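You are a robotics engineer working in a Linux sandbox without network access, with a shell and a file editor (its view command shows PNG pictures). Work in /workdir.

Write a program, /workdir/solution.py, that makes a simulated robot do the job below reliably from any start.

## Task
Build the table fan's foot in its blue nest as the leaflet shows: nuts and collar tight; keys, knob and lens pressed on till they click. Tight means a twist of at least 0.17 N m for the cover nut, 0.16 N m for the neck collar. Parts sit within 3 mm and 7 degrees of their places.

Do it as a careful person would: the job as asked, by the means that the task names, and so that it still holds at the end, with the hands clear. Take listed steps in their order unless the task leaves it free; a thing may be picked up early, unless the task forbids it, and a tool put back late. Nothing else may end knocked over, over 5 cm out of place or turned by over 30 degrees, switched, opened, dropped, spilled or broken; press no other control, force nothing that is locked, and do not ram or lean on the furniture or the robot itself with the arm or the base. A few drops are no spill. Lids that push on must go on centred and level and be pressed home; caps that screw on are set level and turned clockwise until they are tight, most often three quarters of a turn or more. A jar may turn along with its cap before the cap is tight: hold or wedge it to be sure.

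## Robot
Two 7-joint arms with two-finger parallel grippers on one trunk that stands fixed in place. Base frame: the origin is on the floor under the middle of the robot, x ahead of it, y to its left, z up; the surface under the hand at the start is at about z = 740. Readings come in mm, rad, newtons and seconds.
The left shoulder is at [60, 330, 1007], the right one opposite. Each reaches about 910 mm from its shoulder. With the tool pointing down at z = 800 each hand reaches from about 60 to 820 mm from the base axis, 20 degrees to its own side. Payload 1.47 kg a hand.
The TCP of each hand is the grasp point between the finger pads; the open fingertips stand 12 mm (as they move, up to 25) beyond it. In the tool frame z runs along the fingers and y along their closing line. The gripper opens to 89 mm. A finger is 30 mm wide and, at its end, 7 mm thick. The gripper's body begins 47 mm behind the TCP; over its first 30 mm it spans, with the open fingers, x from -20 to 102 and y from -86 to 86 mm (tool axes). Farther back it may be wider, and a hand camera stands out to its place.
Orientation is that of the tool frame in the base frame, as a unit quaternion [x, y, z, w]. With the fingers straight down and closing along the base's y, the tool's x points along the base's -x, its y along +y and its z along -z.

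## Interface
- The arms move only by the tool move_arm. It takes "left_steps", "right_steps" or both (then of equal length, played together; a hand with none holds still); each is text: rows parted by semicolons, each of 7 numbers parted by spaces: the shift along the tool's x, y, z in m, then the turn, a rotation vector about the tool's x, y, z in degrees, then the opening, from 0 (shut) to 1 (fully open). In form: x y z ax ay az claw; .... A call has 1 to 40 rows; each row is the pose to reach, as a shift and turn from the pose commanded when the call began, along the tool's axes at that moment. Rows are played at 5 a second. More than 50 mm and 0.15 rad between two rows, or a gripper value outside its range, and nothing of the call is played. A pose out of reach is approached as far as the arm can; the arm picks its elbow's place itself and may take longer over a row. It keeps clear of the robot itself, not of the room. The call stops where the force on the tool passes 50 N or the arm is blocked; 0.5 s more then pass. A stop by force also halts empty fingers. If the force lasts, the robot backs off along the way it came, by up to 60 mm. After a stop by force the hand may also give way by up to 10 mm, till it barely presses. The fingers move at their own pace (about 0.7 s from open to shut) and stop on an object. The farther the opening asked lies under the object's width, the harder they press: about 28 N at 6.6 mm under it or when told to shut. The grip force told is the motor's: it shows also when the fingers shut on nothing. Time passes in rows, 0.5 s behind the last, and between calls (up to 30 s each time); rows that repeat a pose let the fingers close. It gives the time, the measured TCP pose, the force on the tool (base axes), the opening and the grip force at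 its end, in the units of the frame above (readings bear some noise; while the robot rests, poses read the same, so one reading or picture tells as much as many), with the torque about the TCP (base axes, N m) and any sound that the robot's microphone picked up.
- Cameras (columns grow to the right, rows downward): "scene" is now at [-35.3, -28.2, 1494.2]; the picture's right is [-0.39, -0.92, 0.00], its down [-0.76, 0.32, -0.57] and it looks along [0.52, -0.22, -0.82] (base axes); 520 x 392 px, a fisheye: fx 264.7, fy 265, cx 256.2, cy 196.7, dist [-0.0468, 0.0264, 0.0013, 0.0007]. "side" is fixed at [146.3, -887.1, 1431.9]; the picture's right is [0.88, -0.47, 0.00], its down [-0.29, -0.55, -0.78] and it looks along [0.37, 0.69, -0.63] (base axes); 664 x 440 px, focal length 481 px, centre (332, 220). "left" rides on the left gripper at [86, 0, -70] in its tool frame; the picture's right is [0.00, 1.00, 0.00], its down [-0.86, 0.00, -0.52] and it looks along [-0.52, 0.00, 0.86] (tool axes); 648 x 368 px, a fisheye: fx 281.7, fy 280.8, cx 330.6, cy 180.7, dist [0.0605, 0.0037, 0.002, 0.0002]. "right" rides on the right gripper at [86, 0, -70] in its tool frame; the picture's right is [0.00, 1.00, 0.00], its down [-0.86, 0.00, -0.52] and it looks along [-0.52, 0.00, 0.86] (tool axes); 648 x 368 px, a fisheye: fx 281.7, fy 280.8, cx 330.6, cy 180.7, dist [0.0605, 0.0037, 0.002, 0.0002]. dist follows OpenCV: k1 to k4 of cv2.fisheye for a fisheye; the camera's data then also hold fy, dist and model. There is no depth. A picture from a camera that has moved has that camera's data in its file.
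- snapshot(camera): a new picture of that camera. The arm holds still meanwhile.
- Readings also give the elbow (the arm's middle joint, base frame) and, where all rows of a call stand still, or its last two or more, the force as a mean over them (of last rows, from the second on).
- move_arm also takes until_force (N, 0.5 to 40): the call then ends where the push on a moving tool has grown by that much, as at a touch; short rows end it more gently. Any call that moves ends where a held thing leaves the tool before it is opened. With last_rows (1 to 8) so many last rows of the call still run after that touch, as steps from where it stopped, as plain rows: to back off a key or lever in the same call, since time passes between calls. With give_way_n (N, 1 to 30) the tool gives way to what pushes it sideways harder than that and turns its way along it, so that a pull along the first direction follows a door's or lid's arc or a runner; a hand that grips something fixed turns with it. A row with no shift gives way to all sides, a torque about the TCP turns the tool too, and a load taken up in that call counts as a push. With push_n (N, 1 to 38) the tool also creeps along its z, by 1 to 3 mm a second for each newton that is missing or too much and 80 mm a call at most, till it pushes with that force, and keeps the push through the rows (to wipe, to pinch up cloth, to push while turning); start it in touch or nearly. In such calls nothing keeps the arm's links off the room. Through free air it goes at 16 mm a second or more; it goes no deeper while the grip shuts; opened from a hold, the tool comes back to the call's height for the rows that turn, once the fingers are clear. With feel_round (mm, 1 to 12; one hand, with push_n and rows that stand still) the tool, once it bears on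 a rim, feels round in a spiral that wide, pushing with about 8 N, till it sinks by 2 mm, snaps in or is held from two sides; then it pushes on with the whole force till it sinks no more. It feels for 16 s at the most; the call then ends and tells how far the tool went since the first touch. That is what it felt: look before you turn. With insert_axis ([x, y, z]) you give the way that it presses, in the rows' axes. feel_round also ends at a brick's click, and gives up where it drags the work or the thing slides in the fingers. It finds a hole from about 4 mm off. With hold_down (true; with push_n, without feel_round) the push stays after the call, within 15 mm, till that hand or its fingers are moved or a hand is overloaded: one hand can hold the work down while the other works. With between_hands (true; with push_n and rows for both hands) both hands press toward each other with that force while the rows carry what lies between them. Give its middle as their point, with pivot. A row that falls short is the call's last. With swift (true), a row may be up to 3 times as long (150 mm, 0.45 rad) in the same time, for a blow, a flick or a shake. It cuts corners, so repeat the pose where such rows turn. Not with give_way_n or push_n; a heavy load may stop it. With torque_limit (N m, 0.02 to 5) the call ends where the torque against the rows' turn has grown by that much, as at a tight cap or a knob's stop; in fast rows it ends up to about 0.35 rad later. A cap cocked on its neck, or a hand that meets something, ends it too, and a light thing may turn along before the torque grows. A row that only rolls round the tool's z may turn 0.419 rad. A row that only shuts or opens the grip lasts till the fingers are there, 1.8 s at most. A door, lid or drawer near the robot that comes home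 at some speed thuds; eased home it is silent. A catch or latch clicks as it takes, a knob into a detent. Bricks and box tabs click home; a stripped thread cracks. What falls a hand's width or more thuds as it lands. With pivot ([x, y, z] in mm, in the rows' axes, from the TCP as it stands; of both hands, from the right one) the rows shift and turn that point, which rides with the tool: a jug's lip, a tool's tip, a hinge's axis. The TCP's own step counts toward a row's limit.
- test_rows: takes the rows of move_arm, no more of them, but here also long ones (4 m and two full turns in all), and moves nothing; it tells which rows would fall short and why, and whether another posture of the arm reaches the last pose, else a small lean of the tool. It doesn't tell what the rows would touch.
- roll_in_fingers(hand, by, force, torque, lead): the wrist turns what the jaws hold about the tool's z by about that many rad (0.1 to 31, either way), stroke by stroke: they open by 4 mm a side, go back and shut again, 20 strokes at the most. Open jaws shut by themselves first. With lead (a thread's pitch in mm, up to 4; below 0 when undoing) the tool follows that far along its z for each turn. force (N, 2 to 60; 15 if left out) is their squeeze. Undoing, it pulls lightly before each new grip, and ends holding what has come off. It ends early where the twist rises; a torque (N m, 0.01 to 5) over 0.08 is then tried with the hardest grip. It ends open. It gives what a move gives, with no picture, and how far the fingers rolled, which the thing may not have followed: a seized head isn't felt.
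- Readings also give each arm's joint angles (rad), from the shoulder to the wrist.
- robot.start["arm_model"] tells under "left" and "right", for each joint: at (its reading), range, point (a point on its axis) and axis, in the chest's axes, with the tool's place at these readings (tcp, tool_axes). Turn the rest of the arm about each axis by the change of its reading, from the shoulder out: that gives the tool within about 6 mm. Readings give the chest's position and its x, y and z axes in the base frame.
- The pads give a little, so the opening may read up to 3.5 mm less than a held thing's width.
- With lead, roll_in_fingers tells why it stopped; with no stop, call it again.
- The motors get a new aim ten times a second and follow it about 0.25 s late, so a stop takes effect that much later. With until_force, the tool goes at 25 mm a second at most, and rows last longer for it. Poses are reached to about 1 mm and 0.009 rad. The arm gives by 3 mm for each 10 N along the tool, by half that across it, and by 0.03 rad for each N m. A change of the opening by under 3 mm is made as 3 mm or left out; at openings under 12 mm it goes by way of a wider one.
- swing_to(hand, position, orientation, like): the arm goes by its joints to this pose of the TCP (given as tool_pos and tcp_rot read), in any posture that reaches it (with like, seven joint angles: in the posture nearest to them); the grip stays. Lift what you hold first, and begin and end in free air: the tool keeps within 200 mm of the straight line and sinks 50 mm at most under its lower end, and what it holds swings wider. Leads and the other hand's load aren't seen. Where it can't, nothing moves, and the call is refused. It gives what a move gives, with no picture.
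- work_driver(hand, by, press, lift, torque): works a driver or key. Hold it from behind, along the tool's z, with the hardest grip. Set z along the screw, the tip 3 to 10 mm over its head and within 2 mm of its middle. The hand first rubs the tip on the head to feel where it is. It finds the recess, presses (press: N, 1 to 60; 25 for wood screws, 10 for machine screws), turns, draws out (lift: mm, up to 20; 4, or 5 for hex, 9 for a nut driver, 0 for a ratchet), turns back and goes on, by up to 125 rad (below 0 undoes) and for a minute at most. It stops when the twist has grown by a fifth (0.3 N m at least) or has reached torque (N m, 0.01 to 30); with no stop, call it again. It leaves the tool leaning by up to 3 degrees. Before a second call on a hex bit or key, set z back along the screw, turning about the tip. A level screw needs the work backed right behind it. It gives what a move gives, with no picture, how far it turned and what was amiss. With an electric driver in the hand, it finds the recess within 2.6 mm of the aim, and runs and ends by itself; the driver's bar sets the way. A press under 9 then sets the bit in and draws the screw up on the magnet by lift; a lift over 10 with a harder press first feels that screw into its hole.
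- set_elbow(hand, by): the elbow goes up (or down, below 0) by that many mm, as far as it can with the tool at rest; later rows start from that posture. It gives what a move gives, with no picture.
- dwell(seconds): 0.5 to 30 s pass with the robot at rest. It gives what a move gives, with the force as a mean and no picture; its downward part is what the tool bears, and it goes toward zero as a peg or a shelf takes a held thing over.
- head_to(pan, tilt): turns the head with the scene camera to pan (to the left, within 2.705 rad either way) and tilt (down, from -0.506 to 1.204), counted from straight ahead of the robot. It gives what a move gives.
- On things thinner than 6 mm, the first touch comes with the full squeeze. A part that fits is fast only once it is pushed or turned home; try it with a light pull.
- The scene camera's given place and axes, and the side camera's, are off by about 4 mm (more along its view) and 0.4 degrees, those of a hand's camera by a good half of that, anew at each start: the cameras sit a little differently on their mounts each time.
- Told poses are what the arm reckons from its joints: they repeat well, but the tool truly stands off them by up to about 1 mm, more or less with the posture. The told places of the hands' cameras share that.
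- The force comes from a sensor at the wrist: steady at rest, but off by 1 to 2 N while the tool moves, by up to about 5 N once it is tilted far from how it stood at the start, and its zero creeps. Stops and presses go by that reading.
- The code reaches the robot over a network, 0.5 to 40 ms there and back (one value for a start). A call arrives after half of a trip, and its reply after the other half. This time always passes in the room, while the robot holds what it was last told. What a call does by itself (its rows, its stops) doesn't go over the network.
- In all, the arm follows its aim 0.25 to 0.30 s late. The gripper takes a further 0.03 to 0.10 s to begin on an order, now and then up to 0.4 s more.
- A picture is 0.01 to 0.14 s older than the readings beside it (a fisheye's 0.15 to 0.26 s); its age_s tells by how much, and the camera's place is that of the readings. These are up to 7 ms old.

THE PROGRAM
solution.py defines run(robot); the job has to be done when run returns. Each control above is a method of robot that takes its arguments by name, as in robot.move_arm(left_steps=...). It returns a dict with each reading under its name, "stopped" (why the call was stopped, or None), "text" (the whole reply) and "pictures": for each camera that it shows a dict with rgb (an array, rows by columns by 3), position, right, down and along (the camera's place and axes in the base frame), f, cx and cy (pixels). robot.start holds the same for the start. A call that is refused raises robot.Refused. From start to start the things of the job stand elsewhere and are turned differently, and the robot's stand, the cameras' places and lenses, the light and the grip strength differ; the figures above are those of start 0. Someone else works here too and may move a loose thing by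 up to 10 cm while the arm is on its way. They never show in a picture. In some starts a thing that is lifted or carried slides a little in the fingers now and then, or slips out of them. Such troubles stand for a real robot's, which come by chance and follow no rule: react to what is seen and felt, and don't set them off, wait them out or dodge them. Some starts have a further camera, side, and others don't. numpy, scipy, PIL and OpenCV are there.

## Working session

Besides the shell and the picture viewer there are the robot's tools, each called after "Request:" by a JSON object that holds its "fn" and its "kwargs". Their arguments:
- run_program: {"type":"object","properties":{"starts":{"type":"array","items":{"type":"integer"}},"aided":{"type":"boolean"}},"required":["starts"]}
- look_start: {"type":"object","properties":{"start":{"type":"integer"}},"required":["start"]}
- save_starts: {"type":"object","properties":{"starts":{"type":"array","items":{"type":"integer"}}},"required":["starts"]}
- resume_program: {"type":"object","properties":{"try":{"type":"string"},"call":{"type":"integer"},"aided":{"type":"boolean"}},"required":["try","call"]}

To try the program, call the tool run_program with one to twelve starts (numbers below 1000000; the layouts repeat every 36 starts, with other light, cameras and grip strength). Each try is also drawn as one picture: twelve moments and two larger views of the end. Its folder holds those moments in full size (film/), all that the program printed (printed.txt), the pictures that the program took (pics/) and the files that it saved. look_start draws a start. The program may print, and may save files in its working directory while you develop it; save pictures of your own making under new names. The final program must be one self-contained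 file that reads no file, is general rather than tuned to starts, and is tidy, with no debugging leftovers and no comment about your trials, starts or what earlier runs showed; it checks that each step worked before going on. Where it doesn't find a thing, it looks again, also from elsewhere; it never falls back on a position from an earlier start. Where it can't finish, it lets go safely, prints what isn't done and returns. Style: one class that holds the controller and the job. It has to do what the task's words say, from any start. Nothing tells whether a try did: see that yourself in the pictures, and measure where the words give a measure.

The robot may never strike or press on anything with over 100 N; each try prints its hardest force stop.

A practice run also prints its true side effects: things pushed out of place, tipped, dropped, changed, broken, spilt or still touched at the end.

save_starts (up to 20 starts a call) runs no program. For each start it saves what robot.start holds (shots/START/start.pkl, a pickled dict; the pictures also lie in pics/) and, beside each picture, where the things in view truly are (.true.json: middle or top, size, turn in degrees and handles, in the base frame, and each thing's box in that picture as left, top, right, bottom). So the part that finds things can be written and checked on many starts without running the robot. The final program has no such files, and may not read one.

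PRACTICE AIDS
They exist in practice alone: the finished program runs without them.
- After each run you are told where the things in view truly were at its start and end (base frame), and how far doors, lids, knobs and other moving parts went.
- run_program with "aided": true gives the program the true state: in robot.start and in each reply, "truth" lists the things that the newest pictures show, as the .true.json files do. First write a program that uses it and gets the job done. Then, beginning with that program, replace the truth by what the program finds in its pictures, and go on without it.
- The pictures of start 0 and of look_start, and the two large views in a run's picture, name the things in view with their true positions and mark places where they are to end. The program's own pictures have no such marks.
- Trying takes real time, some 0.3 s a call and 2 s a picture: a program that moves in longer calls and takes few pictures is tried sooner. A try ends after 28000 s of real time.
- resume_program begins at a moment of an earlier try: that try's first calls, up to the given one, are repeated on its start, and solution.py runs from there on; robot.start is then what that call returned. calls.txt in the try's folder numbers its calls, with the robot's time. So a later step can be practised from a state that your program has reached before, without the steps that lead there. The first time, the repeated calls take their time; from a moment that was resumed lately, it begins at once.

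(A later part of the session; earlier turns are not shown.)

View /workdir/tmp/a.png

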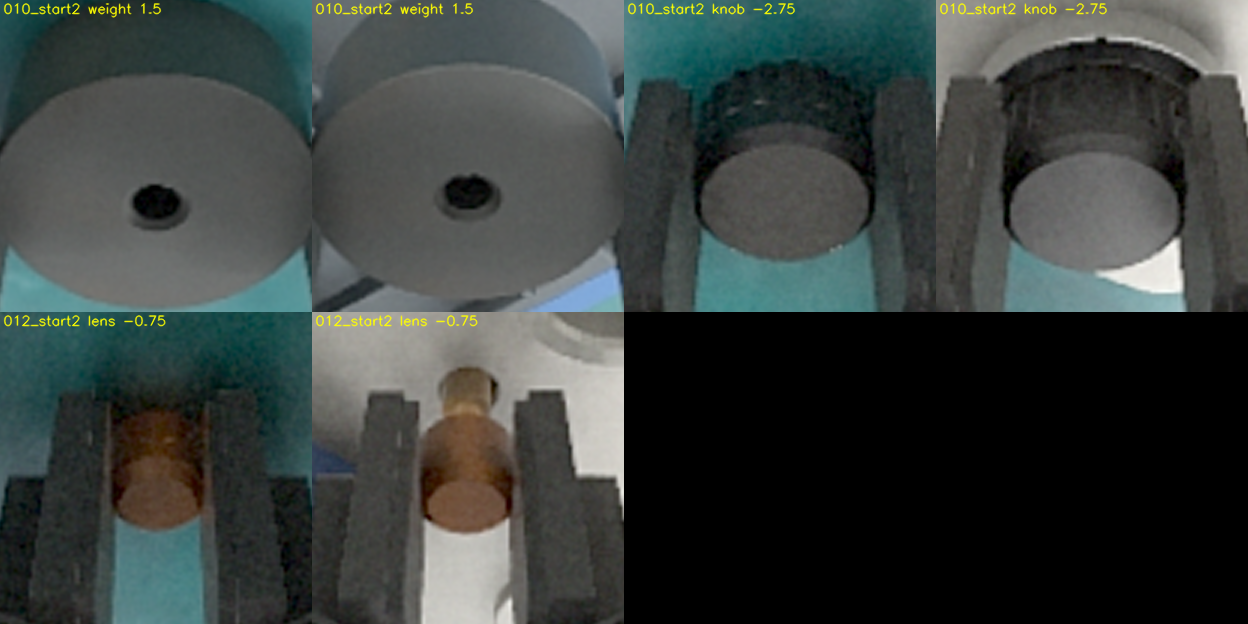

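```bash
cd /workdir && cat mk.sh && wc -l src/*.py && cat src/a_geometry.py src/b_models.py
```

```text
#!/bin/bash
# mk.sh [final] [extra file]: builds lib.py and solution.py from src/
cd /workdir; cat src/[a-e]_*.py > lib.py
if [ "$1" = final ]; then cp lib.py solution.py; else cat lib.py src/z_debug.py $1 > solution.py; fi
python3 -c "import ast;ast.parse(open('solution.py').read())"
  178 src/a_geometry.py
  190 src/b_models.py
  141 src/c_vision.py
  257 src/d_finding.py
  547 src/e_job.py
   48 src/z_debug.py
 1361 total
"""Builds the table fan's foot in its nest, in the order of the leaflet.

Lengths are in mm and angles in degrees; poses are 4 x 4 matrices. Things are modelled as sets of
upright prisms, found by their colours and measured by fitting their edges to the pictures of the
hand cameras, which are first calibrated on the nest.
"""
from functools import lru_cache
from types import SimpleNamespace as Record

import cv2
import numpy as np
from scipy.spatial.transform import Rotation


# ---------------------------------------------------------------------------------------- frames

def twist(move):
    """The pose of a shift (three numbers) and a rotation vector (three more)."""
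    pose = np.eye(4)
    pose[:3, 3] = move[:3]
    pose[:3, :3] = cv2.Rodrigues(np.radians(np.array(move[3:6], float)))[0]
    return pose


def untwist(pose):
    return np.r_[pose[:3, 3], Rotation.from_matrix(pose[:3, :3]).as_rotvec(degrees=True)]


def frame(x=0.0, y=0.0, z=0.0, yaw=0.0):
    return twist([x, y, z, 0, 0, yaw])


def tool_frame(position, heading, lean=0.0):
    """Fingers down, the camera's side toward heading, the fingertips leant toward that side."""
    return frame(*position, heading) @ np.diag([1.0, -1, -1, 1]) @ twist([0, 0, 0, 0, lean, 0])


def at_height(pose, z):
    return frame(z=z - pose[2, 3]) @ pose


def carry(pose, points):
    return np.asarray(points, float) @ pose[:3, :3].T + pose[:3, 3]


def yaw_of(pose):
    return np.degrees(np.arctan2(pose[1, 0], pose[0, 0]))


def wrap(angle, period=360):
    return (angle + period / 2) % period - period / 2


def apart(a, b):
    """The level distance between two poses."""
    return np.hypot(*(a[:2, 3] - b[:2, 3]))


inverse = np.linalg.inv


# ---------------------------------------------------------------------------------------- shapes

LIGHTER, DARKER = (0.6, 0.6, 0.6), (-0.6, -0.6, -0.6)
REDDER, LESS_RED, BLUER, GREYER = (1, 0, 0), (-1, 0, 0), (0, -0.7, 1.2), (1.3, -0.3, -0.3)


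def box(length, width, foot, top, at=(0, 0), corner=0, hole=False, edges='tfs', step=(0, 0, 0)):
    """An upright prism, or a hole of that form.

    edges names those that show in pictures: the top's, the foot's and the sides'. step is the way
    in which the colour changes inward over them, where that is known.
    """
    return Record(half=np.array([length, width]) / 2, foot=foot, top=top, at=np.array(at, float),
                  corner=corner, hole=hole, edges=edges, step=step)


def disc(diameter, foot, top, **more):
    return box(diameter, diameter, foot, top, corner=diameter / 2, **more)


def bore(diameter, foot, top, step=DARKER, **more):
    return disc(diameter, foot, top, hole=True, edges='t', step=step, **more)


def side_distance(prism, points):
    """How far points lie outside the prism's outline; below zero within it."""
    d = np.abs(points[..., :2] - prism.at) - prism.half + prism.corner
    return (np.hypot(np.maximum(d[..., 0], 0), np.maximum(d[..., 1], 0))
            + np.minimum(np.maximum(d[..., 0], d[..., 1]), 0) - prism.corner)


def within(shape, points, skin=0.15):
    inside = np.zeros(points.shape[:-1], bool)
    z = points[..., 2]
    for prism in shape:
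        grown = skin if prism.hole else -skin
        hit = (z > prism.foot - skin) & (z < prism.top + grown)
        hit[hit] = side_distance(prism, points[hit]) < grown
        inside = inside & ~hit if prism.hole else inside | hit
    return inside


def outline(prism, gap):
    """Points round the prism and the outward normals there."""
    points, normals = [], []
    core = prism.half - prism.corner
    for k, sign in enumerate(([1, 1], [-1, 1], [-1, -1], [1, -1])):
        if prism.corner > 1.5:
            count = int(np.ceil(prism.corner * np.pi / 2 / gap))
            angle = (k + (np.arange(count) + 0.5) / count) * np.pi / 2
            normals.append(np.c_[np.cos(angle), np.sin(angle)])
            points.append(core * sign + prism.corner * normals[-1])
        reach = core[k % 2] - 0.75
        if reach > 0:
            normal = np.array([[0, 1], [-1, 0], [0, -1], [1, 0]][k])
            along = np.linspace(-reach, reach, int(2 * reach / gap) + 2)
            points.append(normal * prism.half + along[:, None] * np.abs(normal[::-1]))
            normals.append(np.tile(normal, (len(along), 1)))
    return np.vstack(points) + prism.at, np.vstack(normals)


def edges_of(shape, eye, gap):
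    """Rows of a point on an edge, the edge's direction there and the colour step over it."""
    rows = []

    def add(xy, z, direction, step):
        count = max(np.size(z), len(np.atleast_2d(xy)))
        rows.append(np.hstack([np.broadcast_to(xy, (count, 2)), np.broadcast_to(z, count)[:, None],
                               np.broadcast_to(direction, (count, 3)), np.tile(step, (count, 1))]))

    for prism in shape:
        xy, normal = outline(prism, gap)
        tangent = np.c_[-normal[:, 1], normal[:, 0], np.zeros(len(xy))]
        if 't' in prism.edges:
            add(xy, prism.top, tangent, prism.step)
        if 'f' in prism.edges:
            add(xy, prism.foot, -tangent, prism.step)
        if 's' in prism.edges:
            view = eye[:2] - prism.at
            if (prism.half == prism.corner).all():
                spread = np.arccos(min(1, prism.corner / np.hypot(*view)))
                angle = np.arctan2(view[1], view[0]) + np.array([spread, -spread])
                corners = prism.corner * np.c_[np.cos(angle), np.sin(angle)]
            else:
                corners = (prism.half - 0.3 * prism.corner) * [[1, 1], [-1, 1], [-1, -1], [1, -1]]
            for corner in corners:
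                up = np.sign(corner[1] * view[0] - corner[0] * view[1])
                add(corner + prism.at, np.arange(prism.foot + 1.5, prism.top - 1, gap), (0, 0, up),
                    prism.step)
    return np.vstack(rows)


def in_sight(points, eye, things):
    """Which points none of the things, pairs of a shape and its pose, hides from the eye."""
    way = eye - points
    way /= np.linalg.norm(way, axis=1)[:, None]
    depths = np.r_[np.geomspace(0.8, 12, 9), np.arange(16, 190, 4.5)]
    probes = points[:, None] + way[:, None] * depths[:, None]
    free = np.ones(len(points), bool)
    for shape, pose in things:
        free[free] = ~within(shape, carry(inverse(pose), probes[free])).any(1)
    return free



def clearance(points, things, enough=10.0):
    """The least distance from the points to the things, up to enough; below zero within one."""
    least = enough
    for shape, pose in things:
        low = points[points[:, 2] < pose[2, 3] + max(prism.top for prism in shape) + enough]
        local = carry(inverse(pose), low)
        for prism in shape:
            if len(local) and not prism.hole:
                aside, above = side_distance(prism, local), local[:, 2] - prism.top
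                least = min(least, (np.hypot(np.maximum(aside, 0), np.maximum(above, 0))
                                    + np.minimum(np.maximum(aside, above), 0)).min())
    return least

# ------------------------------------------------------------------------------------- the robot

HANDS = ('left', 'right')
SHOULDER = {'left': np.array([60.0, 330, 1007]), 'right': np.array([60.0, -330, 1007])}
CAMERA = np.array([86.0, 0, -70])   # in the tool frame
FULL_OPENING = 89.0
GIVE = np.array([0.15, 0.15, 0.3])  # mm for each newton on the tool, along its axes
MOST_SWING = 155                    # of the camera's side from straight outward: the wrist's range


def azimuth(hand, position):
    return np.degrees(np.arctan2(position[1] - SHOULDER[hand][1], position[0] - SHOULDER[hand][0]))


def swing_of(hand, tool):
    return wrap(yaw_of(tool) - azimuth(hand, tool[:3, 3]))


def spare_reach(hand, tool):
    """How much farther the arm could stretch in this pose."""
    wrist = tool[:3, 3] - 246.7 * tool[:3, 2] - SHOULDER[hand]
    along = wrist @ tool[:3, 2]
    return 649 - np.hypot(along, np.linalg.norm(wrist - along * tool[:3, 2]) - 76)


def reaches(hand, tool):
    return spare_reach(hand, tool) > 7 and abs(swing_of(hand, tool)) < MOST_SWING


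def tip_depth(opening):
    """How far the fingertips stand beyond the TCP: their links swing on an arc."""
    return np.sqrt(55 ** 2 - (opening / 2 - 9) ** 2) - 29.8


def finger_shape(opening, margin=0.0):
    """The two fingers with their links, in the tool frame."""
    tip = tip_depth(opening)
    return [box(width + 2 * margin, thickness + 2 * margin, tip - upper, tip - lower + margin,
                at=(0, side * (opening + thickness) / 2), edges='')
            for side in (1, -1)
            for width, thickness, lower, upper in ((30, 7, 0, 17), (32, 13, 16, 41),
                                                   (38, 22, 40, 53), (38, 36, 52, 76))]


@lru_cache(maxsize=None)
def hand_points(opening):
    """Points on the hand's underside in the tool frame: fingers, body and camera."""
    body = [box(122, 172, -77, -47, at=(41, 0)), box(170, 120, -160, -75, at=(35, 0))]
    points = []
    for prism, gap in [(p, 3) for p in finger_shape(opening)] + [(p, 15) for p in body]:
        x, y = (np.linspace(m - h, m + h, int(2 * h / gap) + 2) for m, h in zip(prism.at, prism.half))
        points += [[a, b, prism.top] for a in x for b in y]
        points += [[a, b, z] for a in x[[0, -1]] for b in y
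                   for z in np.linspace(prism.foot, prism.top, 4)[:-1]]
    return np.array(points)


# ------------------------------------------------------------------------------------ the things
# The nest's frame lies on the bench under its middle: x to the right and y to the rear, as the
# leaflet draws it. A part's frame lies under the middle of its foot.

PLATE, DECK = 16.0, 54.0            # the tops of the base plate and of the fitted cover
STUDS = ((-68, 36), (68, 36))
LAMP_AT, TIMER_AT, SWITCH_AT, NECK_AT = (8, -4), (62, -36), (-34, -42), (0, 38)
CAPACITOR_AT, TERMINAL_AT = (0, 38), (-52, -6)
LAMP_SEAT_TOP = 28.0
STEMS = (-33, -11, 11, 33)


def fence(length, width, at):
    return [box(length + 6.7, width + 6.7, PLATE, 24, at=at, edges='t', step=LIGHTER),
            box(length + 2.5, width + 2.5, PLATE, 24, at=at, hole=True, edges='t', step=DARKER)]


NEST = [box(246, 165, 0, 9, edges=''),
        box(224.8, 165, 0, 15, edges='t', step=(0, 0, 1.2)),
        box(199.8, 139.6, 0, 15.2, corner=10, edges='t', step=(0.8, 0, -1))]
BASE = (NEST + fence(38, 20, CAPACITOR_AT) + fence(36, 14, TERMINAL_AT) + fence(92, 24, SWITCH_AT)
        + fence(40, 40, TIMER_AT)
        + [disc(19.2, PLATE, LAMP_SEAT_TOP, at=LAMP_AT, edges='t', step=LIGHTER),
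           bore(13, PLATE, LAMP_SEAT_TOP, at=LAMP_AT)]
        + [disc(6, PLATE, 63.5, at=at, edges='') for at in STUDS]
        + [disc(6.4, 9, 10, at=(x, y), edges='t', step=REDDER)
           for x in (-121, 121) for y in (-77, 77)])

BENCH_SOCKET = [box(32, 44, 0, 3), disc(21, 3, 14)]
BENCH_SOCKET_AT = (-370, 50)
OFF_BENCH = [box(2000, 400, 0, 2, at=(0, -398)), *[box(400, 2000, 0, 2, at=(x, 0)) for x in (-780, 780)]]
LEAFLET = [box(200, 424, 0, z + 20, at=(100 + z * np.tan(np.radians(30)), 0), edges='')
           for z in range(0, 260, 20)]


def tint(brightness, redness, blueness):
    """The ranges of a colour's tones, as tones_of gives them."""
    return np.array([np.log(brightness), redness, blueness]).T


BLACK = tint((25, 170), (-0.2, 0.25), (-0.2, 0.12))
WHITE = tint((160, 400), (-0.15, 0.12), (-0.2, 0.12))
CHROME = tint((85, 400), (-0.3, 0.1), (-0.15, 0.12))
BRASS = tint((90, 400), (-0.05, 0.4), (-1.6, -0.12))
PAPER = tint((70, 400), (-0.2, 0.2), (-0.3, 0.15))
KEY_TINTS = {'red': tint((110, 300), (0.55, 1.6), (-0.4, 0.15)), 'white': WHITE,
             'yellow': tint((140, 400), (0, 0.3), (-1.6, -0.4)),
             'blue': tint((110, 300), (-0.9, -0.1), (0.25, 0.9))}


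def grip(width, tips, heading=0, at=(0, 0), aside=0, fits=True):
    """A way to hold a part: the width there, the fingertips' height over its foot, the hand's
    heading and place in its frame, and how far the fingers stand aside. Some grips only serve to
    fetch the part, not to fit it."""
    return Record(width=width, tips=tips, heading=heading, at=at, aside=aside, fits=fits)


def kind(name, shape, face, colour, period, grips):
    """A kind of part. It is found by the colour of its level face at that height; period is the
    turn after which it looks the same, zero for a round part."""
    return Record(name=name, shape=shape, face=face, colour=colour, period=period, grips=grips,
                  radius=np.linalg.norm(outline(shape[0], 2)[0], axis=1).max(),
                  height=max(prism.top for prism in shape))


WEIGHT = kind('weight', [disc(46, 0, 20, edges='t', step=GREYER), bore(7, 0, 20)],
              20, BLACK, 0, [grip(46, 10)])
CAPACITOR = kind('capacitor', [box(38, 20, 0, 26, edges='t', step=GREYER)]
                 + [box(3, 5, 26, 32, at=(x, 0), edges='') for x in (-12, 12)],
                 26, BLACK, 180, [grip(20, 11), grip(38, 11, 90)])
TERMINAL = kind('terminal block', [box(36, 14, 0, 18)],
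                18, tint((70, 220), (-0.8, -0.05), (-0.7, -0.17)), 180,
                [grip(14, 10), grip(36, 10, 90)])
LAMP = kind('lamp', [disc(12, 0, 31, step=REDDER), disc(8, 31, 45, edges='ts', step=REDDER)],
            45, tint((130, 400), (0.05, 0.45), (-0.8, -0.2)), 0, [grip(12, 15)])
SWITCH = kind('switch', [box(92, 24, 0, 23.5, edges='t', step=GREYER)]
              + [box(side, side, foot, top, at=(x, 0), edges='')
                 for x in STEMS for side, foot, top in ((8, 23.5, 39), (4, 39, 47.5))],
              23.5, tint((45, 170), (0.08, 0.7), (-0.6, -0.07)), 180,
              [grip(24, 11), grip(74, 26, 90, fits=False)])
TIMER = kind('timer', [box(40, 40, 0, 26, step=REDDER), disc(6, 44.5, 52, edges='s'),
                       disc(9, 26, 44.5, edges='s', step=(0, -0.5, -1))],
             26, tint((130, 300), (-0.1, 0.2), (-0.4, -0.12)), 90, [grip(40, 11)])
COVER = kind('cover', [box(200, 140, 0, 38, corner=10, edges='t', step=REDDER),
                       disc(34, 38, 60, at=NECK_AT, edges='t'), bore(26, 38, 60, at=NECK_AT),
                       disc(32, 38, 43, at=TIMER_AT, edges=''), bore(12, 0, 43, at=TIMER_AT),
                       bore(9.8, 0, 38, at=LAMP_AT), *[bore(6.5, 0, 38, at=at) for at in STUDS],
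                       box(77.5, 11.8, 0, 38, at=SWITCH_AT, hole=True, edges='t', step=DARKER)],
             38, WHITE, 360, [grip(34, 41, heading, NECK_AT, fits=heading % 180 == 0)
                              for heading in range(0, 360, 30)])
NUT = kind('nut', [disc(23, 0, 12, edges='t', step=REDDER), bore(5.5, 0, 12, step=LESS_RED)],
           12, BRASS, 0, [grip(23, 3)])
KEYS = [kind(f'{name} key', [box(18.7, 23.7, 0, 13.5, corner=1, edges='t',
                                 step=BLUER if name == 'blue' else REDDER)], 13.5, colour, 180,
             [grip(24, 5), grip(24, 5, aside=4.5), grip(24, 5, aside=-4.5), grip(19, 3, 90, fits=False)])
        for name, colour in KEY_TINTS.items()]
RING = kind('trim ring', [disc(43, 0, 8, edges='t', step=REDDER), bore(33, 0, 8, step=LESS_RED)],
            8, CHROME, 0, [grip(43, 2)])
LENS = kind('lens', [disc(15, 0, 11, step=REDDER)],
            11, tint((120, 400), (0.33, 0.9), (-1.8, -0.45)), 0, [grip(15, 3)])
KNOB = kind('knob', [disc(28, 0, 14, edges=''), disc(26.5, 14, 15.5, edges='t', step=GREYER)],
            15.5, BLACK, 0, [grip(28, 5)])
TUBE = kind('tube', [disc(25, 0, 70, edges='t', step=REDDER), bore(19, 0, 70, step=LESS_RED)],
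            70, CHROME, 0, [grip(25, 40)])
COLLAR = kind('collar', [disc(44, 0, 16, edges='t', step=GREYER), bore(26, 0, 16, step=LESS_RED)],
              16, BLACK, 0, [grip(45, 4)])


def step(part, at, z, entry, caught=None, on=None, clicks=False, torque=0.0, pitch=0.0):
    """Where a part goes in the nest; on is the part that carries it. Its foot may first touch at
    the entry height, and has found its way in once it is lower than caught."""
    return Record(kind=part, seat=frame(*at, z), entry=entry, caught=caught or z + 2, on=on,
                  clicks=clicks, torque=torque, pitch=pitch)


STEPS = [*[step(WEIGHT, at, PLATE, 63.5) for at in STUDS],
         step(CAPACITOR, CAPACITOR_AT, PLATE, 24), step(TERMINAL, TERMINAL_AT, PLATE, 24),
         step(LAMP, LAMP_AT, PLATE, LAMP_SEAT_TOP),
         step(SWITCH, SWITCH_AT, PLATE, 24), step(TIMER, TIMER_AT, PLATE, 24),
         step(COVER, (0, 0), PLATE, 45),
         *[step(NUT, at, DECK, 63.5, 61.5, torque=0.17, pitch=1.0) for at in STUDS],
         *[step(key, np.add(SWITCH_AT, (x, 0)), 55.5, 63.5, 60.5, SWITCH, clicks=True)
           for key, x in zip(KEYS, STEMS)],
         step(RING, TIMER_AT, DECK, 60), step(LENS, LAMP_AT, DECK, 62, 59, clicks=True),
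         step(KNOB, TIMER_AT, 60.5, 69, 66, TIMER, clicks=True),
         step(TUBE, NECK_AT, DECK, 76),
         step(COLLAR, NECK_AT, 67, 124, 73.3, torque=0.16, pitch=1.5)]

# The switch looks the same both ways round, but each stem has a catch only for its own key. The
# first key is tried on the stem at the other end: if it meets its catch there, the switch is turned.
KEY_TRIAL = step(KEYS[0], np.add(SWITCH_AT, (STEMS[-1], 0)), 55, 63.5, on=SWITCH)
FREE_SINKING = 7.5                  # a key sinks farther than this on a stem that is not its own
```

```bash
cd /workdir && cat src/e_job.py
```

```text
# --------------------------------------------------------------------------------------- the job

class Trouble(Exception):
    """Something went wrong that another attempt may mend."""


class Impasse(Exception):
    """The job cannot be finished."""


class FanFootBuilder:
    """Controls the two arms and does the job."""

    def __init__(self, robot):
        self.robot = robot
        self.state = robot.start
        self.opening = {hand: FULL_OPENING for hand in HANDS}
        self.mount = {hand: np.eye(4) for hand in HANDS}
        self.nests = {}         # the nest's pose as each arm reckons it
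        self.leaflet = None
        self.loose = []         # sightings of the parts on the bench
        self.built = []         # the fitted parts, with their poses in the nest
        self.hand = None        # the hand at work; the other one is parked
        self.load = None        # what it holds
        self.clicked = False    # whether the load was heard to snap home

    # ---- moving

    @property
    def tool(self):
        pose = np.eye(4)
        pose[:3, :3] = Rotation.from_quat(self.state[f'{self.hand}_tcp_rot']).as_matrix()
        pose[:3, 3] = self.state[f'{self.hand}_tool_pos']
        return pose

    @property
    def width(self):
        return self.state[f'{self.hand}_grip_width']

    @property
    def force(self):
        """The force on the tool, in its own axes."""
        return self.tool[:3, :3].T @ self.state[f'{self.hand}_contact_force']

    @property
    def nest(self):
        return self.nests[self.hand]

    def play(self, moves, **options):
        """Plays rows of shifts and turns in the tool's axes; tells why they were stopped."""
        claw = np.clip(self.opening[self.hand] / FULL_OPENING, 0, 1)
        rows = [[*np.divide(move[:3], 1000), *move[3:], claw] for move in moves]
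        text = ';'.join(' '.join(f'{number:.5f}' for number in row) for row in rows)
        self.state = self.robot.move_arm(**{f'{self.hand}_steps': text}, **options)
        self.clicked |= 'snap' in self.state['text']
        if self.load and self.width < self.load.way.width - 5:
            name, self.load = self.load.kind.name, None
            raise Trouble(f'the {name} slipped out')
        return self.state['stopped']

    def stay(self, rows, **options):
        return self.play([np.zeros(6)] * rows, **options)

    def move(self, goal, pace=40.0, rest=0, **options):
        """Goes straight to a pose, turning the way round that the wrist allows."""
        while True:
            start = self.tool
            a, b = (azimuth(self.hand, p[:3, 3]) + swing_of(self.hand, p) for p in (start, goal))
            level = frame(yaw=-a) @ start
            tilt = untwist(inverse(level) @ frame(yaw=-b) @ goal)[3:]
            shift = goal[:3, 3] - start[:3, 3]
            count = int(max(np.linalg.norm(shift) / pace, (abs(b - a) + np.linalg.norm(tilt)) / 8)) + 1
            moves = []
            for share in np.arange(1, count + 1) / count:
                pose = frame(yaw=a + share * (b - a)) @ level @ twist([0, 0, 0, *share * tilt])
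                pose[:3, 3] = start[:3, 3] + share * shift
                moves.append(untwist(inverse(start) @ pose))
            if count + rest <= 40:
                return self.play(moves + moves[-1:] * rest, **options)
            if self.play(moves[:min(40, count // 2)], **options):
                return self.state['stopped']

    def settle(self, goal, point=(0, 0, 0), within=0.25):
        """Trims the pose till that point of the tool stands over its place in the goal."""
        for _ in range(4):
            off = untwist(inverse(goal) @ self.tool)
            if (np.linalg.norm((carry(self.tool, point) - carry(goal, point))[:2]) < within
                    and abs(off[2]) < 0.7 and np.linalg.norm(off[3:]) < 0.35):
                return
            self.move(goal, rest=2)

    def push(self, force, idle):
        """Pushes straight down with that force; idle is what the sensor reads in free air."""
        self.stay(5, push_n=force, give_way_n=2)

    def ease(self, idle):
        """Takes the strain off the tool."""
        for _ in range(4):
            if np.linalg.norm(self.force - idle) > 2.5:
                self.play([[*((self.force - idle) * GIVE), 0, 0, 0]] * 3)

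    def touch(self, goal, pace):
        """Goes down toward the pose till the lightest touch; gives the tool's height there."""
        for _ in range(4):
            before = self.tool[2, 3]
            if not self.move(goal, pace=pace, until_force=2) or before - self.tool[2, 3] < 0.4:
                break
        return self.tool[2, 3]

    @property
    def ceiling(self):
        """The height above which the way is free."""
        tallest = max([TUBE.height + 6] + [item.pose[2, 3] + item.kind.height for item in self.built])
        return self.nest[2, 3] + tallest + 14

    def safe_height(self, tool):
        """The tool's height at which the fingers and their load pass over everything."""
        return self.ceiling + (tool[2, 3] - (tool @ self.load.pose)[2, 3] if self.load else 26)

    def rise(self):
        tool = self.tool
        if tool[2, 3] < self.safe_height(tool) - 3:
            self.move(frame(z=6) @ tool, pace=3)
            self.move(at_height(self.tool, self.safe_height(tool)), pace=25)

    def travel(self, goal, rest=0):
        """Goes over everything to the pose, or to above it, turning only away from the leaflet."""
        self.rise()
        goal = at_height(goal, max(goal[2, 3], self.safe_height(goal)))
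        for end in (self.tool, goal):
            excess = carry(inverse(self.leaflet), end[:3, 3])[0] + 115
            if excess > 3 and end[2, 3] < self.leaflet[2, 3] + 300:
                self.go(frame(*-excess * self.leaflet[:2, 0]) @ end)
        self.go(goal, rest=rest)

    def go(self, goal, **options):
        """A move through free air."""
        if self.move(goal, **options):
            raise Trouble(f'the arm was stopped: {self.state["stopped"]}')

    def park(self):
        """Takes the hand aside and sets the elbow straight up."""
        position = [380, 1.6 * SHOULDER[self.hand][1], 1020]
        outward = azimuth(self.hand, position)
        goal = tool_frame(position, outward)
        if self.leaflet is not None:
            self.travel(goal)
        self.state = self.robot.swing_to(
            hand=self.hand, position=position, like=[-abs(np.radians(outward)), 0, 0, 2, 0, 1, 0],
            orientation=Rotation.from_matrix(goal[:3, :3]).as_quat().tolist())

    def use(self, hand):
        """Sets this hand to work."""
        if self.hand and (hand != self.hand or abs(self.state[f'{hand}_joint angles'][2]) > 0.7):
            self.park()
        self.hand = hand

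    # ---- looking

    def picture(self):
        picture = self.robot.snapshot(camera=self.hand)['pictures'][self.hand]
        view = remounted(make_view(picture, self.tool, self.width), self.mount[self.hand])
        view.mask = unhidden(view)
        return view

    def picture_from(self, eye, heading, lean=0.0):
        tool = tool_frame((0, 0, 0), heading, lean)
        tool[:3, 3] = eye - carry(tool, CAMERA)
        self.go(tool, rest=3)
        return self.picture()

    def calibrate(self, nest):
        """Finds the nest as this arm reckons it, and how the camera sits on its mount."""
        outward = azimuth(self.hand, nest[:3, 3])
        views = []
        for swing, out, back in ((-100, -10, 70), (0, -70, 70), (0, 40, 70), (100, -10, 70), (140, -70, 50)):
            eye = carry(frame(*nest[:3, 3], outward) @ frame(out, 0, 200, swing), [back, 0, 0])
            views.append(self.picture_from(eye, outward + swing))
        mount = dict(mount_slack=(2, 2, 2, 0.3, 0.3, 0.3), gap=3)
        first = fit(views, NEST, nest, (10, 10, 2, 0, 0, 5), (16, 12, 8, 5), **mount)
        seat = carry(first.pose, [*LAMP_AT, LAMP_SEAT_TOP + tip_depth(0)])
        touch = tool_frame(seat, outward + 90)
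        self.opening[self.hand] = 0
        self.go(frame(z=70) @ touch)
        self.go(frame(z=7) @ touch, rest=1)
        self.move(frame(z=-8) @ touch, pace=1, until_force=3)
        nest = frame(z=self.tool[2, 3] - seat[2]) @ first.pose
        self.go(frame(z=70) @ touch)
        views = [remounted(view, first.mount) for view in views]
        second = fit(views, BASE, nest, (10, 10, 0, 0, 0, 5), (6, 4, 3, 2), **mount)
        self.mount[self.hand], self.nests[self.hand] = first.mount @ second.mount, second.pose
        self.note('calibrated', untwist(second.pose), second.match, untwist(self.mount[self.hand]))

    def sweep(self):
        """Pictures of this hand's half of the bench."""
        side = np.sign(SHOULDER[self.hand][1])
        self.opening[self.hand] = FULL_OPENING
        stations = ((-30, 10), (50, 22), (80, 36))
        return [self.picture_from(self.nest[:3, 3] + [ahead, side * aside, 310], 0, lean)
                for aside, row in ((140, stations), (390, stations[::-1])) for ahead, lean in row]

    def fixed_things(self):
        return [(NEST, self.nest), (OFF_BENCH, self.nest), (LEAFLET, self.leaflet),
                (BENCH_SOCKET, self.nest @ frame(*BENCH_SOCKET_AT, yaw=90))]

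    def nest_things(self, nest):
        return [(BASE, nest)] + [(item.kind.shape, nest @ item.pose) for item in self.built]

    def room(self, but=None):
        """What the planning needs to know of the bench."""
        loose = [(item.kind.shape, item.pose) for item in self.loose if item is not but]
        return Record(things=self.fixed_things() + self.nest_things(self.nest) + loose,
                      nest=self.nest, ceiling=self.ceiling)

    def take_stock(self, views):
        wanted = [step.kind for step in STEPS[len(self.built):]]
        self.loose = find_parts(views, wanted, self.nest, self.fixed_things())[0]

    def survey(self):
        """Looks over the whole bench anew."""
        views = []
        for hand in sorted(HANDS, key=lambda hand: hand != self.hand):
            self.use(hand)
            self.travel(at_height(self.tool, self.nest[2, 3] + 200))
            views += self.sweep()
        self.take_stock(views)

    def pose_of(self, part):
        return next((item.pose for item in self.built if item.kind is part), None)

    def locate_nest(self, views, others=(), by=None):
        """The nest's pose in these views, which takes out the arm's error in this posture.

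        It is told by the cover once that is on, else by the fitted part given, else by the base.
        """
        by = by if self.pose_of(COVER) is None else COVER
        shape, offset = (BASE, np.eye(4)) if by is None else (by.shape, self.pose_of(by))
        others = [*others, *self.nest_things(self.nest)]
        result = fit(views, shape, self.nest @ offset, (1.5, 1.5, 1, 0.15, 0.15, 0.5), (6, 4, 2.5),
                     [thing for thing in others if thing[0] is not shape], gap=2.5)
        self.note('  nest', result.move, result.match, result.points)
        return result.pose @ inverse(offset)

    def in_nest(self, pose):
        return side_distance(NEST[0], carry(inverse(self.nest), pose[:3, 3])) < 0

    def spot_again(self, item, view):
        """Finds a part anew from close by; it may have been moved."""
        searches = ([(12, item.pose[2, 3], [], 1)] if self.in_nest(item.pose) else
                    [(half, self.nest[2, 3], self.fixed_things(), count) for half, count in ((12, 1), (130, 4))])
        for half, *more in searches:
            for seen in candidates([view], item.kind, item.pose[:2, 3], (half, half), *more):
                self.note('  seen', untwist(inverse(item.pose) @ seen.pose), seen.match, seen.score)
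                if seen.score > LEAST_SCORE and not any(
                        overlap(seen, other) for other in self.loose if other is not item):
                    item.pose = seen.pose
                    return
        self.loose = [other for other in self.loose if other is not item]
        raise Trouble(f'the {item.kind.name} is not where it was')

    # ---- taking and setting down

    def plan(self, step):
        """Chooses the part, hand and grip for a step, or a way to fetch the part nearer first."""
        part = step.kind
        if not any(item.kind is part for item in self.loose):
            self.survey()
        items = [item for item in self.loose if item.kind is part]
        seat = self.nest @ self.seat_of(step)
        turning = part is SWITCH and items and self.in_nest(items[0].pose)
        for planner in (turning_plans if turning else direct_plans, fetch_plans):
            plans = [(item, plan) for item, room in zip(items, map(self.room, items))
                     for plan in planner(part, item.pose, stances_in_nest(part, seat, room), room)]
            if plans:
                return max(plans, key=lambda entry: entry[1].merit + 0.5 * (entry[1].hand == self.hand))
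        self.loose = [item for item in self.loose if item.kind is not part]
        raise Trouble(f'no {part.name} was found within reach')

    def take(self, item, plan):
        """Grips the part and measures how it sits in the hand. False if it stood elsewhere."""
        part, hold = item.kind, hold_of(item.kind, plan.way, plan.lean)
        self.opening[self.hand] = plan.pick.opening
        self.rise()
        looks = [plan.pick.tool @ frame(back) for back in (-50, -25, 0)]
        looks = [at_height(look, self.safe_height(look)) for look in looks]
        self.travel(next((look for look in looks if reaches(self.hand, look)), looks[-1]), rest=3)
        views = [self.picture()]
        before = item.pose
        self.spot_again(item, views[0])
        turn = wrap(yaw_of(item.pose) - yaw_of(plan.pick.pose), part.period) if part.period else 0
        if apart(item.pose, before) > 4 or abs(turn) > 6:
            return False
        pose = frame(*item.pose[:3, 3], yaw_of(plan.pick.pose) + turn)
        above = part.height - plan.way.tips + 10
        self.go(at_height(pose @ hold, self.tool[2, 3]))
        if (self.move(frame(z=above) @ pose @ hold, pace=5, until_force=5)
                or self.move(pose @ hold, pace=3, rest=3, until_force=4)):
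            raise Trouble(f'the fingers met something on the way to the {part.name}')
        views.append(self.picture())
        last = fit(views[1:], part.shape, pose, level_slack(part, 2), (6, 4, 2.5))
        both = fit(views, part.shape, pose, level_slack(part, 1.5, 1), (5, 3, 2.5))
        self.note('  astride', last.move, last.match, both.move, both.match)
        if last.match < 0.12 or np.hypot(*last.move[:2]) > 3:
            raise Trouble(f'the {part.name} is not between the fingers')
        pose = both.pose
        self.settle(pose @ hold, within=0.6)
        self.opening[self.hand] = 0
        self.stay(5)
        if not -4.5 < self.width - plan.way.width < 2:
            self.release(plan.pick.opening)
            raise Trouble(f'the {part.name} was not gripped well')
        self.loose = [other for other in self.loose if other is not item]
        view = self.picture()
        square = self.tool @ inverse(hold)
        centred = frame(*pose[:3, 3], yaw_of(square) if part.period else yaw_of(pose))
        gripped = fit([view], part.shape, centred, level_slack(part, 1), (4, 2.5))
        self.load = Record(kind=part, way=plan.way, hold=hold, pose=inverse(self.tool) @ gripped.pose)
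        self.note('  gripped', self.width, gripped.move, gripped.match, untwist(hold @ self.load.pose))
        return True

    def release(self, opening):
        self.load = None
        self.opening[self.hand] = opening
        self.stay(3)

    def goal_for(self, pose):
        """The tool's pose that brings the load to this one, with the lean at which it was taken."""
        goal = frame(yaw=yaw_of(pose @ inverse(self.load.pose)) - yaw_of(self.load.hold)) @ self.load.hold
        goal[:3, 3] += pose[:3, 3] - (goal @ self.load.pose)[:3, 3]
        return goal

    def set_down(self, stance):
        """Sets the load on the bench and lets go."""
        part, goal = self.load.kind, self.goal_for(stance.pose)
        self.travel(goal)
        if not self.move(frame(z=10) @ goal, pace=5, until_force=4):
            self.move(frame(z=-2) @ goal, pace=1.2, until_force=3)
        pose = self.tool @ self.load.pose
        self.note('  set down', untwist(pose))
        self.release(stance.opening)
        self.loose.append(Record(kind=part, pose=frame(*pose[:2, 3], stance.pose[2, 3], yaw_of(pose))))
        self.rise()

    # ---- fitting

    def seat_of(self, step):
        """The step's place in the nest, following the part that carries it."""
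        if step.on is None:
            return step.seat
        planned = next(other.seat for other in STEPS if other.kind is step.on)
        return self.pose_of(step.on) @ inverse(planned) @ step.seat

    def rise_over(self, goal):
        """How much higher the tool stands than the goal."""
        return self.tool[2, 3] - goal[2, 3]

    def lower(self, step, goal, idle):
        """Lowers the load till it has found its way in, feeling round where it bears on a rim."""
        def caught(word):
            self.note('  ' + word, untwist(inverse(goal) @ self.tool), self.force - idle)
            return self.clicked or self.rise_over(goal) < step.caught - step.seat[2, 3]

        self.move(frame(z=-4) @ goal, pace=1.5, until_force=5)
        for radius in (3, 4, 5):
            if caught('lowered'):
                return
            self.push(8, idle)
            self.push(8, idle)
            if caught('pushed'):
                return
            self.stay(2, push_n=10, feel_round=radius)
            self.ease(idle)
        if not caught('felt'):
            raise Trouble(f'the {step.kind.name} did not go in')

    def press(self, most, idle):
        """Presses ever harder, up to that force, till the click is heard."""
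        for force in np.linspace(8, most, most // 5):
            if not self.clicked:
                self.push(force, idle)
                self.note('  press', force, self.tool[2, 3], self.force - idle, self.clicked)
        self.ease(idle)

    def click(self, step, pose, opening, idle):
        """Presses the part home: in the grip, and if that won't do, with the shut fingertips."""
        self.press(24, idle)
        self.release(opening)
        if not self.clicked:
            top = tool_frame(carry(pose, [0, 0, step.kind.height + tip_depth(0)]), yaw_of(self.tool))
            self.go(frame(z=14) @ top, pace=4)
            self.release(0)
            self.settle(frame(z=6) @ top)
            self.move(frame(z=-3) @ top, pace=1, until_force=4)
            self.press(38, idle)

    def screw(self, step, goal):
        """Turns the part down its thread till it is tight."""
        self.load = None
        for _ in range(4):
            self.state = self.robot.roll_in_fingers(hand=self.hand, by=25, force=20,
                                                    torque=1.35 * step.torque, lead=step.pitch)
            self.note('  rolled', untwist(inverse(goal) @ self.tool), self.state['text'], self.state['stopped'])
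            if 'twist' in self.state['text']:
                break

    def bring_over(self, step, stance, nest):
        """Holds the load just over its place. Gives that place, and the tool's pose for it."""
        part = step.kind
        seat = self.seat_of(step)
        seat = seat @ frame(yaw=wrap(yaw_of(stance.pose) - yaw_of(nest @ seat)))
        over = frame(z=step.entry - step.seat[2, 3] + 8)
        goal = self.goal_for(nest @ seat)
        self.travel(goal)
        self.go(frame(z=15) @ over @ goal, pace=20)
        self.go(over @ goal, pace=4, rest=3, until_force=5)
        view = self.picture()
        now = fit([view], part.shape, self.tool @ self.load.pose, (1.5, 1.5, 0, 0, 0, 2 * bool(part.period)), (5, 3, 2.5))
        self.note('  in hand', self.width, now.move, now.match)
        if part is not COVER:
            nest = self.locate_nest([view], [(part.shape, self.tool @ self.load.pose)], step.on)
        goal = self.goal_for(nest @ seat)
        self.settle(over @ goal, self.load.pose[:3, 3])
        return nest @ seat, goal

    def try_key(self, step, plan, nest):
        """Rests the key on a stem, too lightly for it to click, and puts it back on the bench.
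        Tells whether it slid all the way down."""
        goal = self.bring_over(step, plan.place, nest)[1]
        goal = frame(z=step.entry - step.seat[2, 3]) @ goal
        self.go(frame(z=4) @ goal @ frame(y=5), pace=3)
        top = self.touch(frame(z=-3) @ goal @ frame(y=5), 0.6)
        spots = [(x, y) for x in np.arange(-3, 4) * 0.7 for y in np.arange(-2, 3) * 0.7]
        for spot in sorted(spots, key=lambda spot: np.hypot(spot[0], 1.3 * spot[1])):
            start = at_height(goal, top + 2) @ frame(*spot)
            self.go(at_height(self.tool, top + 2), pace=2)
            self.settle(start, self.load.pose[:3, 3])
            self.move(frame(z=-6) @ self.tool, pace=1, until_force=2)
            self.note('  tried', spot, untwist(inverse(goal) @ self.tool), top - self.tool[2, 3], self.force)
            if top - self.tool[2, 3] > 1:
                sinking = top - self.touch(at_height(self.tool, top - 10), 0.3)
                self.note('  sinking', sinking, self.force, self.clicked)
                if sinking > 4.5:
                    self.move(at_height(self.tool, top + 3), pace=2)
                    self.set_down(plan.pick)
                    return sinking > FREE_SINKING
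        raise Trouble('the key did not go onto the stem')

    def assemble(self, step, plan, nest):
        """Lowers the load into its place and makes it fast."""
        seat, goal = self.bring_over(step, plan.place, nest)
        idle, self.clicked = self.force, False
        self.lower(step, goal, idle)
        self.ease(idle)
        if step.clicks:
            self.click(step, seat, plan.place.opening, idle)
        else:
            if step.torque:
                self.screw(step, goal)
            self.release(plan.place.opening)
        self.inspect(step, nest)

    def inspect(self, step, nest):
        """Measures the part in its place."""
        part, seat = step.kind, self.seat_of(step)
        self.rise()
        self.opening[self.hand] = FULL_OPENING
        self.go(self.tool, rest=3)
        views = [self.picture()]
        self.go(self.tool @ frame(-70), rest=3)
        views.append(self.picture())
        if part is not COVER:
            nest = self.locate_nest(views, [(part.shape, nest @ seat)])
        result = fit(views, part.shape, nest @ seat, level_slack(part, 1.5, 2), (6, 4, 2.5), self.nest_things(nest))
        self.note('  inspected', result.move, result.match, result.points)
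        pose = inverse(nest) @ result.pose
        self.built.append(Record(kind=part, pose=frame(*pose[:2, 3], step.seat[2, 3], yaw_of(pose))))

    def carry_out(self, step, action):
        """Takes the step's part and does the action with it, trying anew after any trouble."""
        for _ in range(8):
            try:
                item, plan = self.plan(step)
                self.note(step.kind.name, plan.hand, vars(plan.way), plan.lean, plan.fits, untwist(item.pose), plan.merit)
                self.use(plan.hand)
                nest = self.nest
                if step.kind is COVER and plan.fits:
                    self.opening[self.hand] = FULL_OPENING
                    self.travel(plan.place.tool, rest=3)
                    nest = self.locate_nest([self.picture()])
                if self.take(item, plan):
                    if plan.fits:
                        return action(step, plan, nest)
                    self.set_down(plan.place)
            except Trouble as trouble:
                print(trouble)
                self.note('TROUBLE', trouble)
                self.picture()
                self.rise()
                if self.load:
                    self.set_down(plan.pick)
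        raise Impasse(f'the {step.kind.name} could not be fitted')

    def set_switch_right(self, step):
        """Turns the fitted switch round till its stems suit the keys."""
        for _ in range(4):
            if self.carry_out(KEY_TRIAL, self.try_key):
                return
            self.loose.append(Record(kind=SWITCH, pose=self.nest @ self.built.pop().pose))
            self.carry_out(step, self.assemble)
        raise Impasse('the keys do not suit the switch either way round')

    def note(self, *words):
        pass

    def prepare(self):
        for hand in HANDS:
            self.hand = hand
            self.park()
        self.robot.head_to(pan=0, tilt=0.95)
        self.robot.dwell(seconds=0.5)
        nest = find_nest(make_view(self.robot.snapshot(camera='scene')['pictures']['scene']), 740)
        views = []
        self.hand = None
        for hand in HANDS[::-1]:
            self.use(hand)
            self.calibrate(nest)
            views += self.sweep()
        self.leaflet = find_leaflet(views, self.nest)
        self.take_stock(views)

    def build(self):
        try:
            self.prepare()
            for step in STEPS:
                self.carry_out(step, self.assemble)
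                if step.kind is SWITCH:
                    self.set_switch_right(step)
        except Impasse as impasse:
            print(impasse)
            print('Not done:', ', '.join(step.kind.name for step in STEPS[len(self.built):]))
        self.park()


def run(robot):
    FanFootBuilder(robot).build()
```

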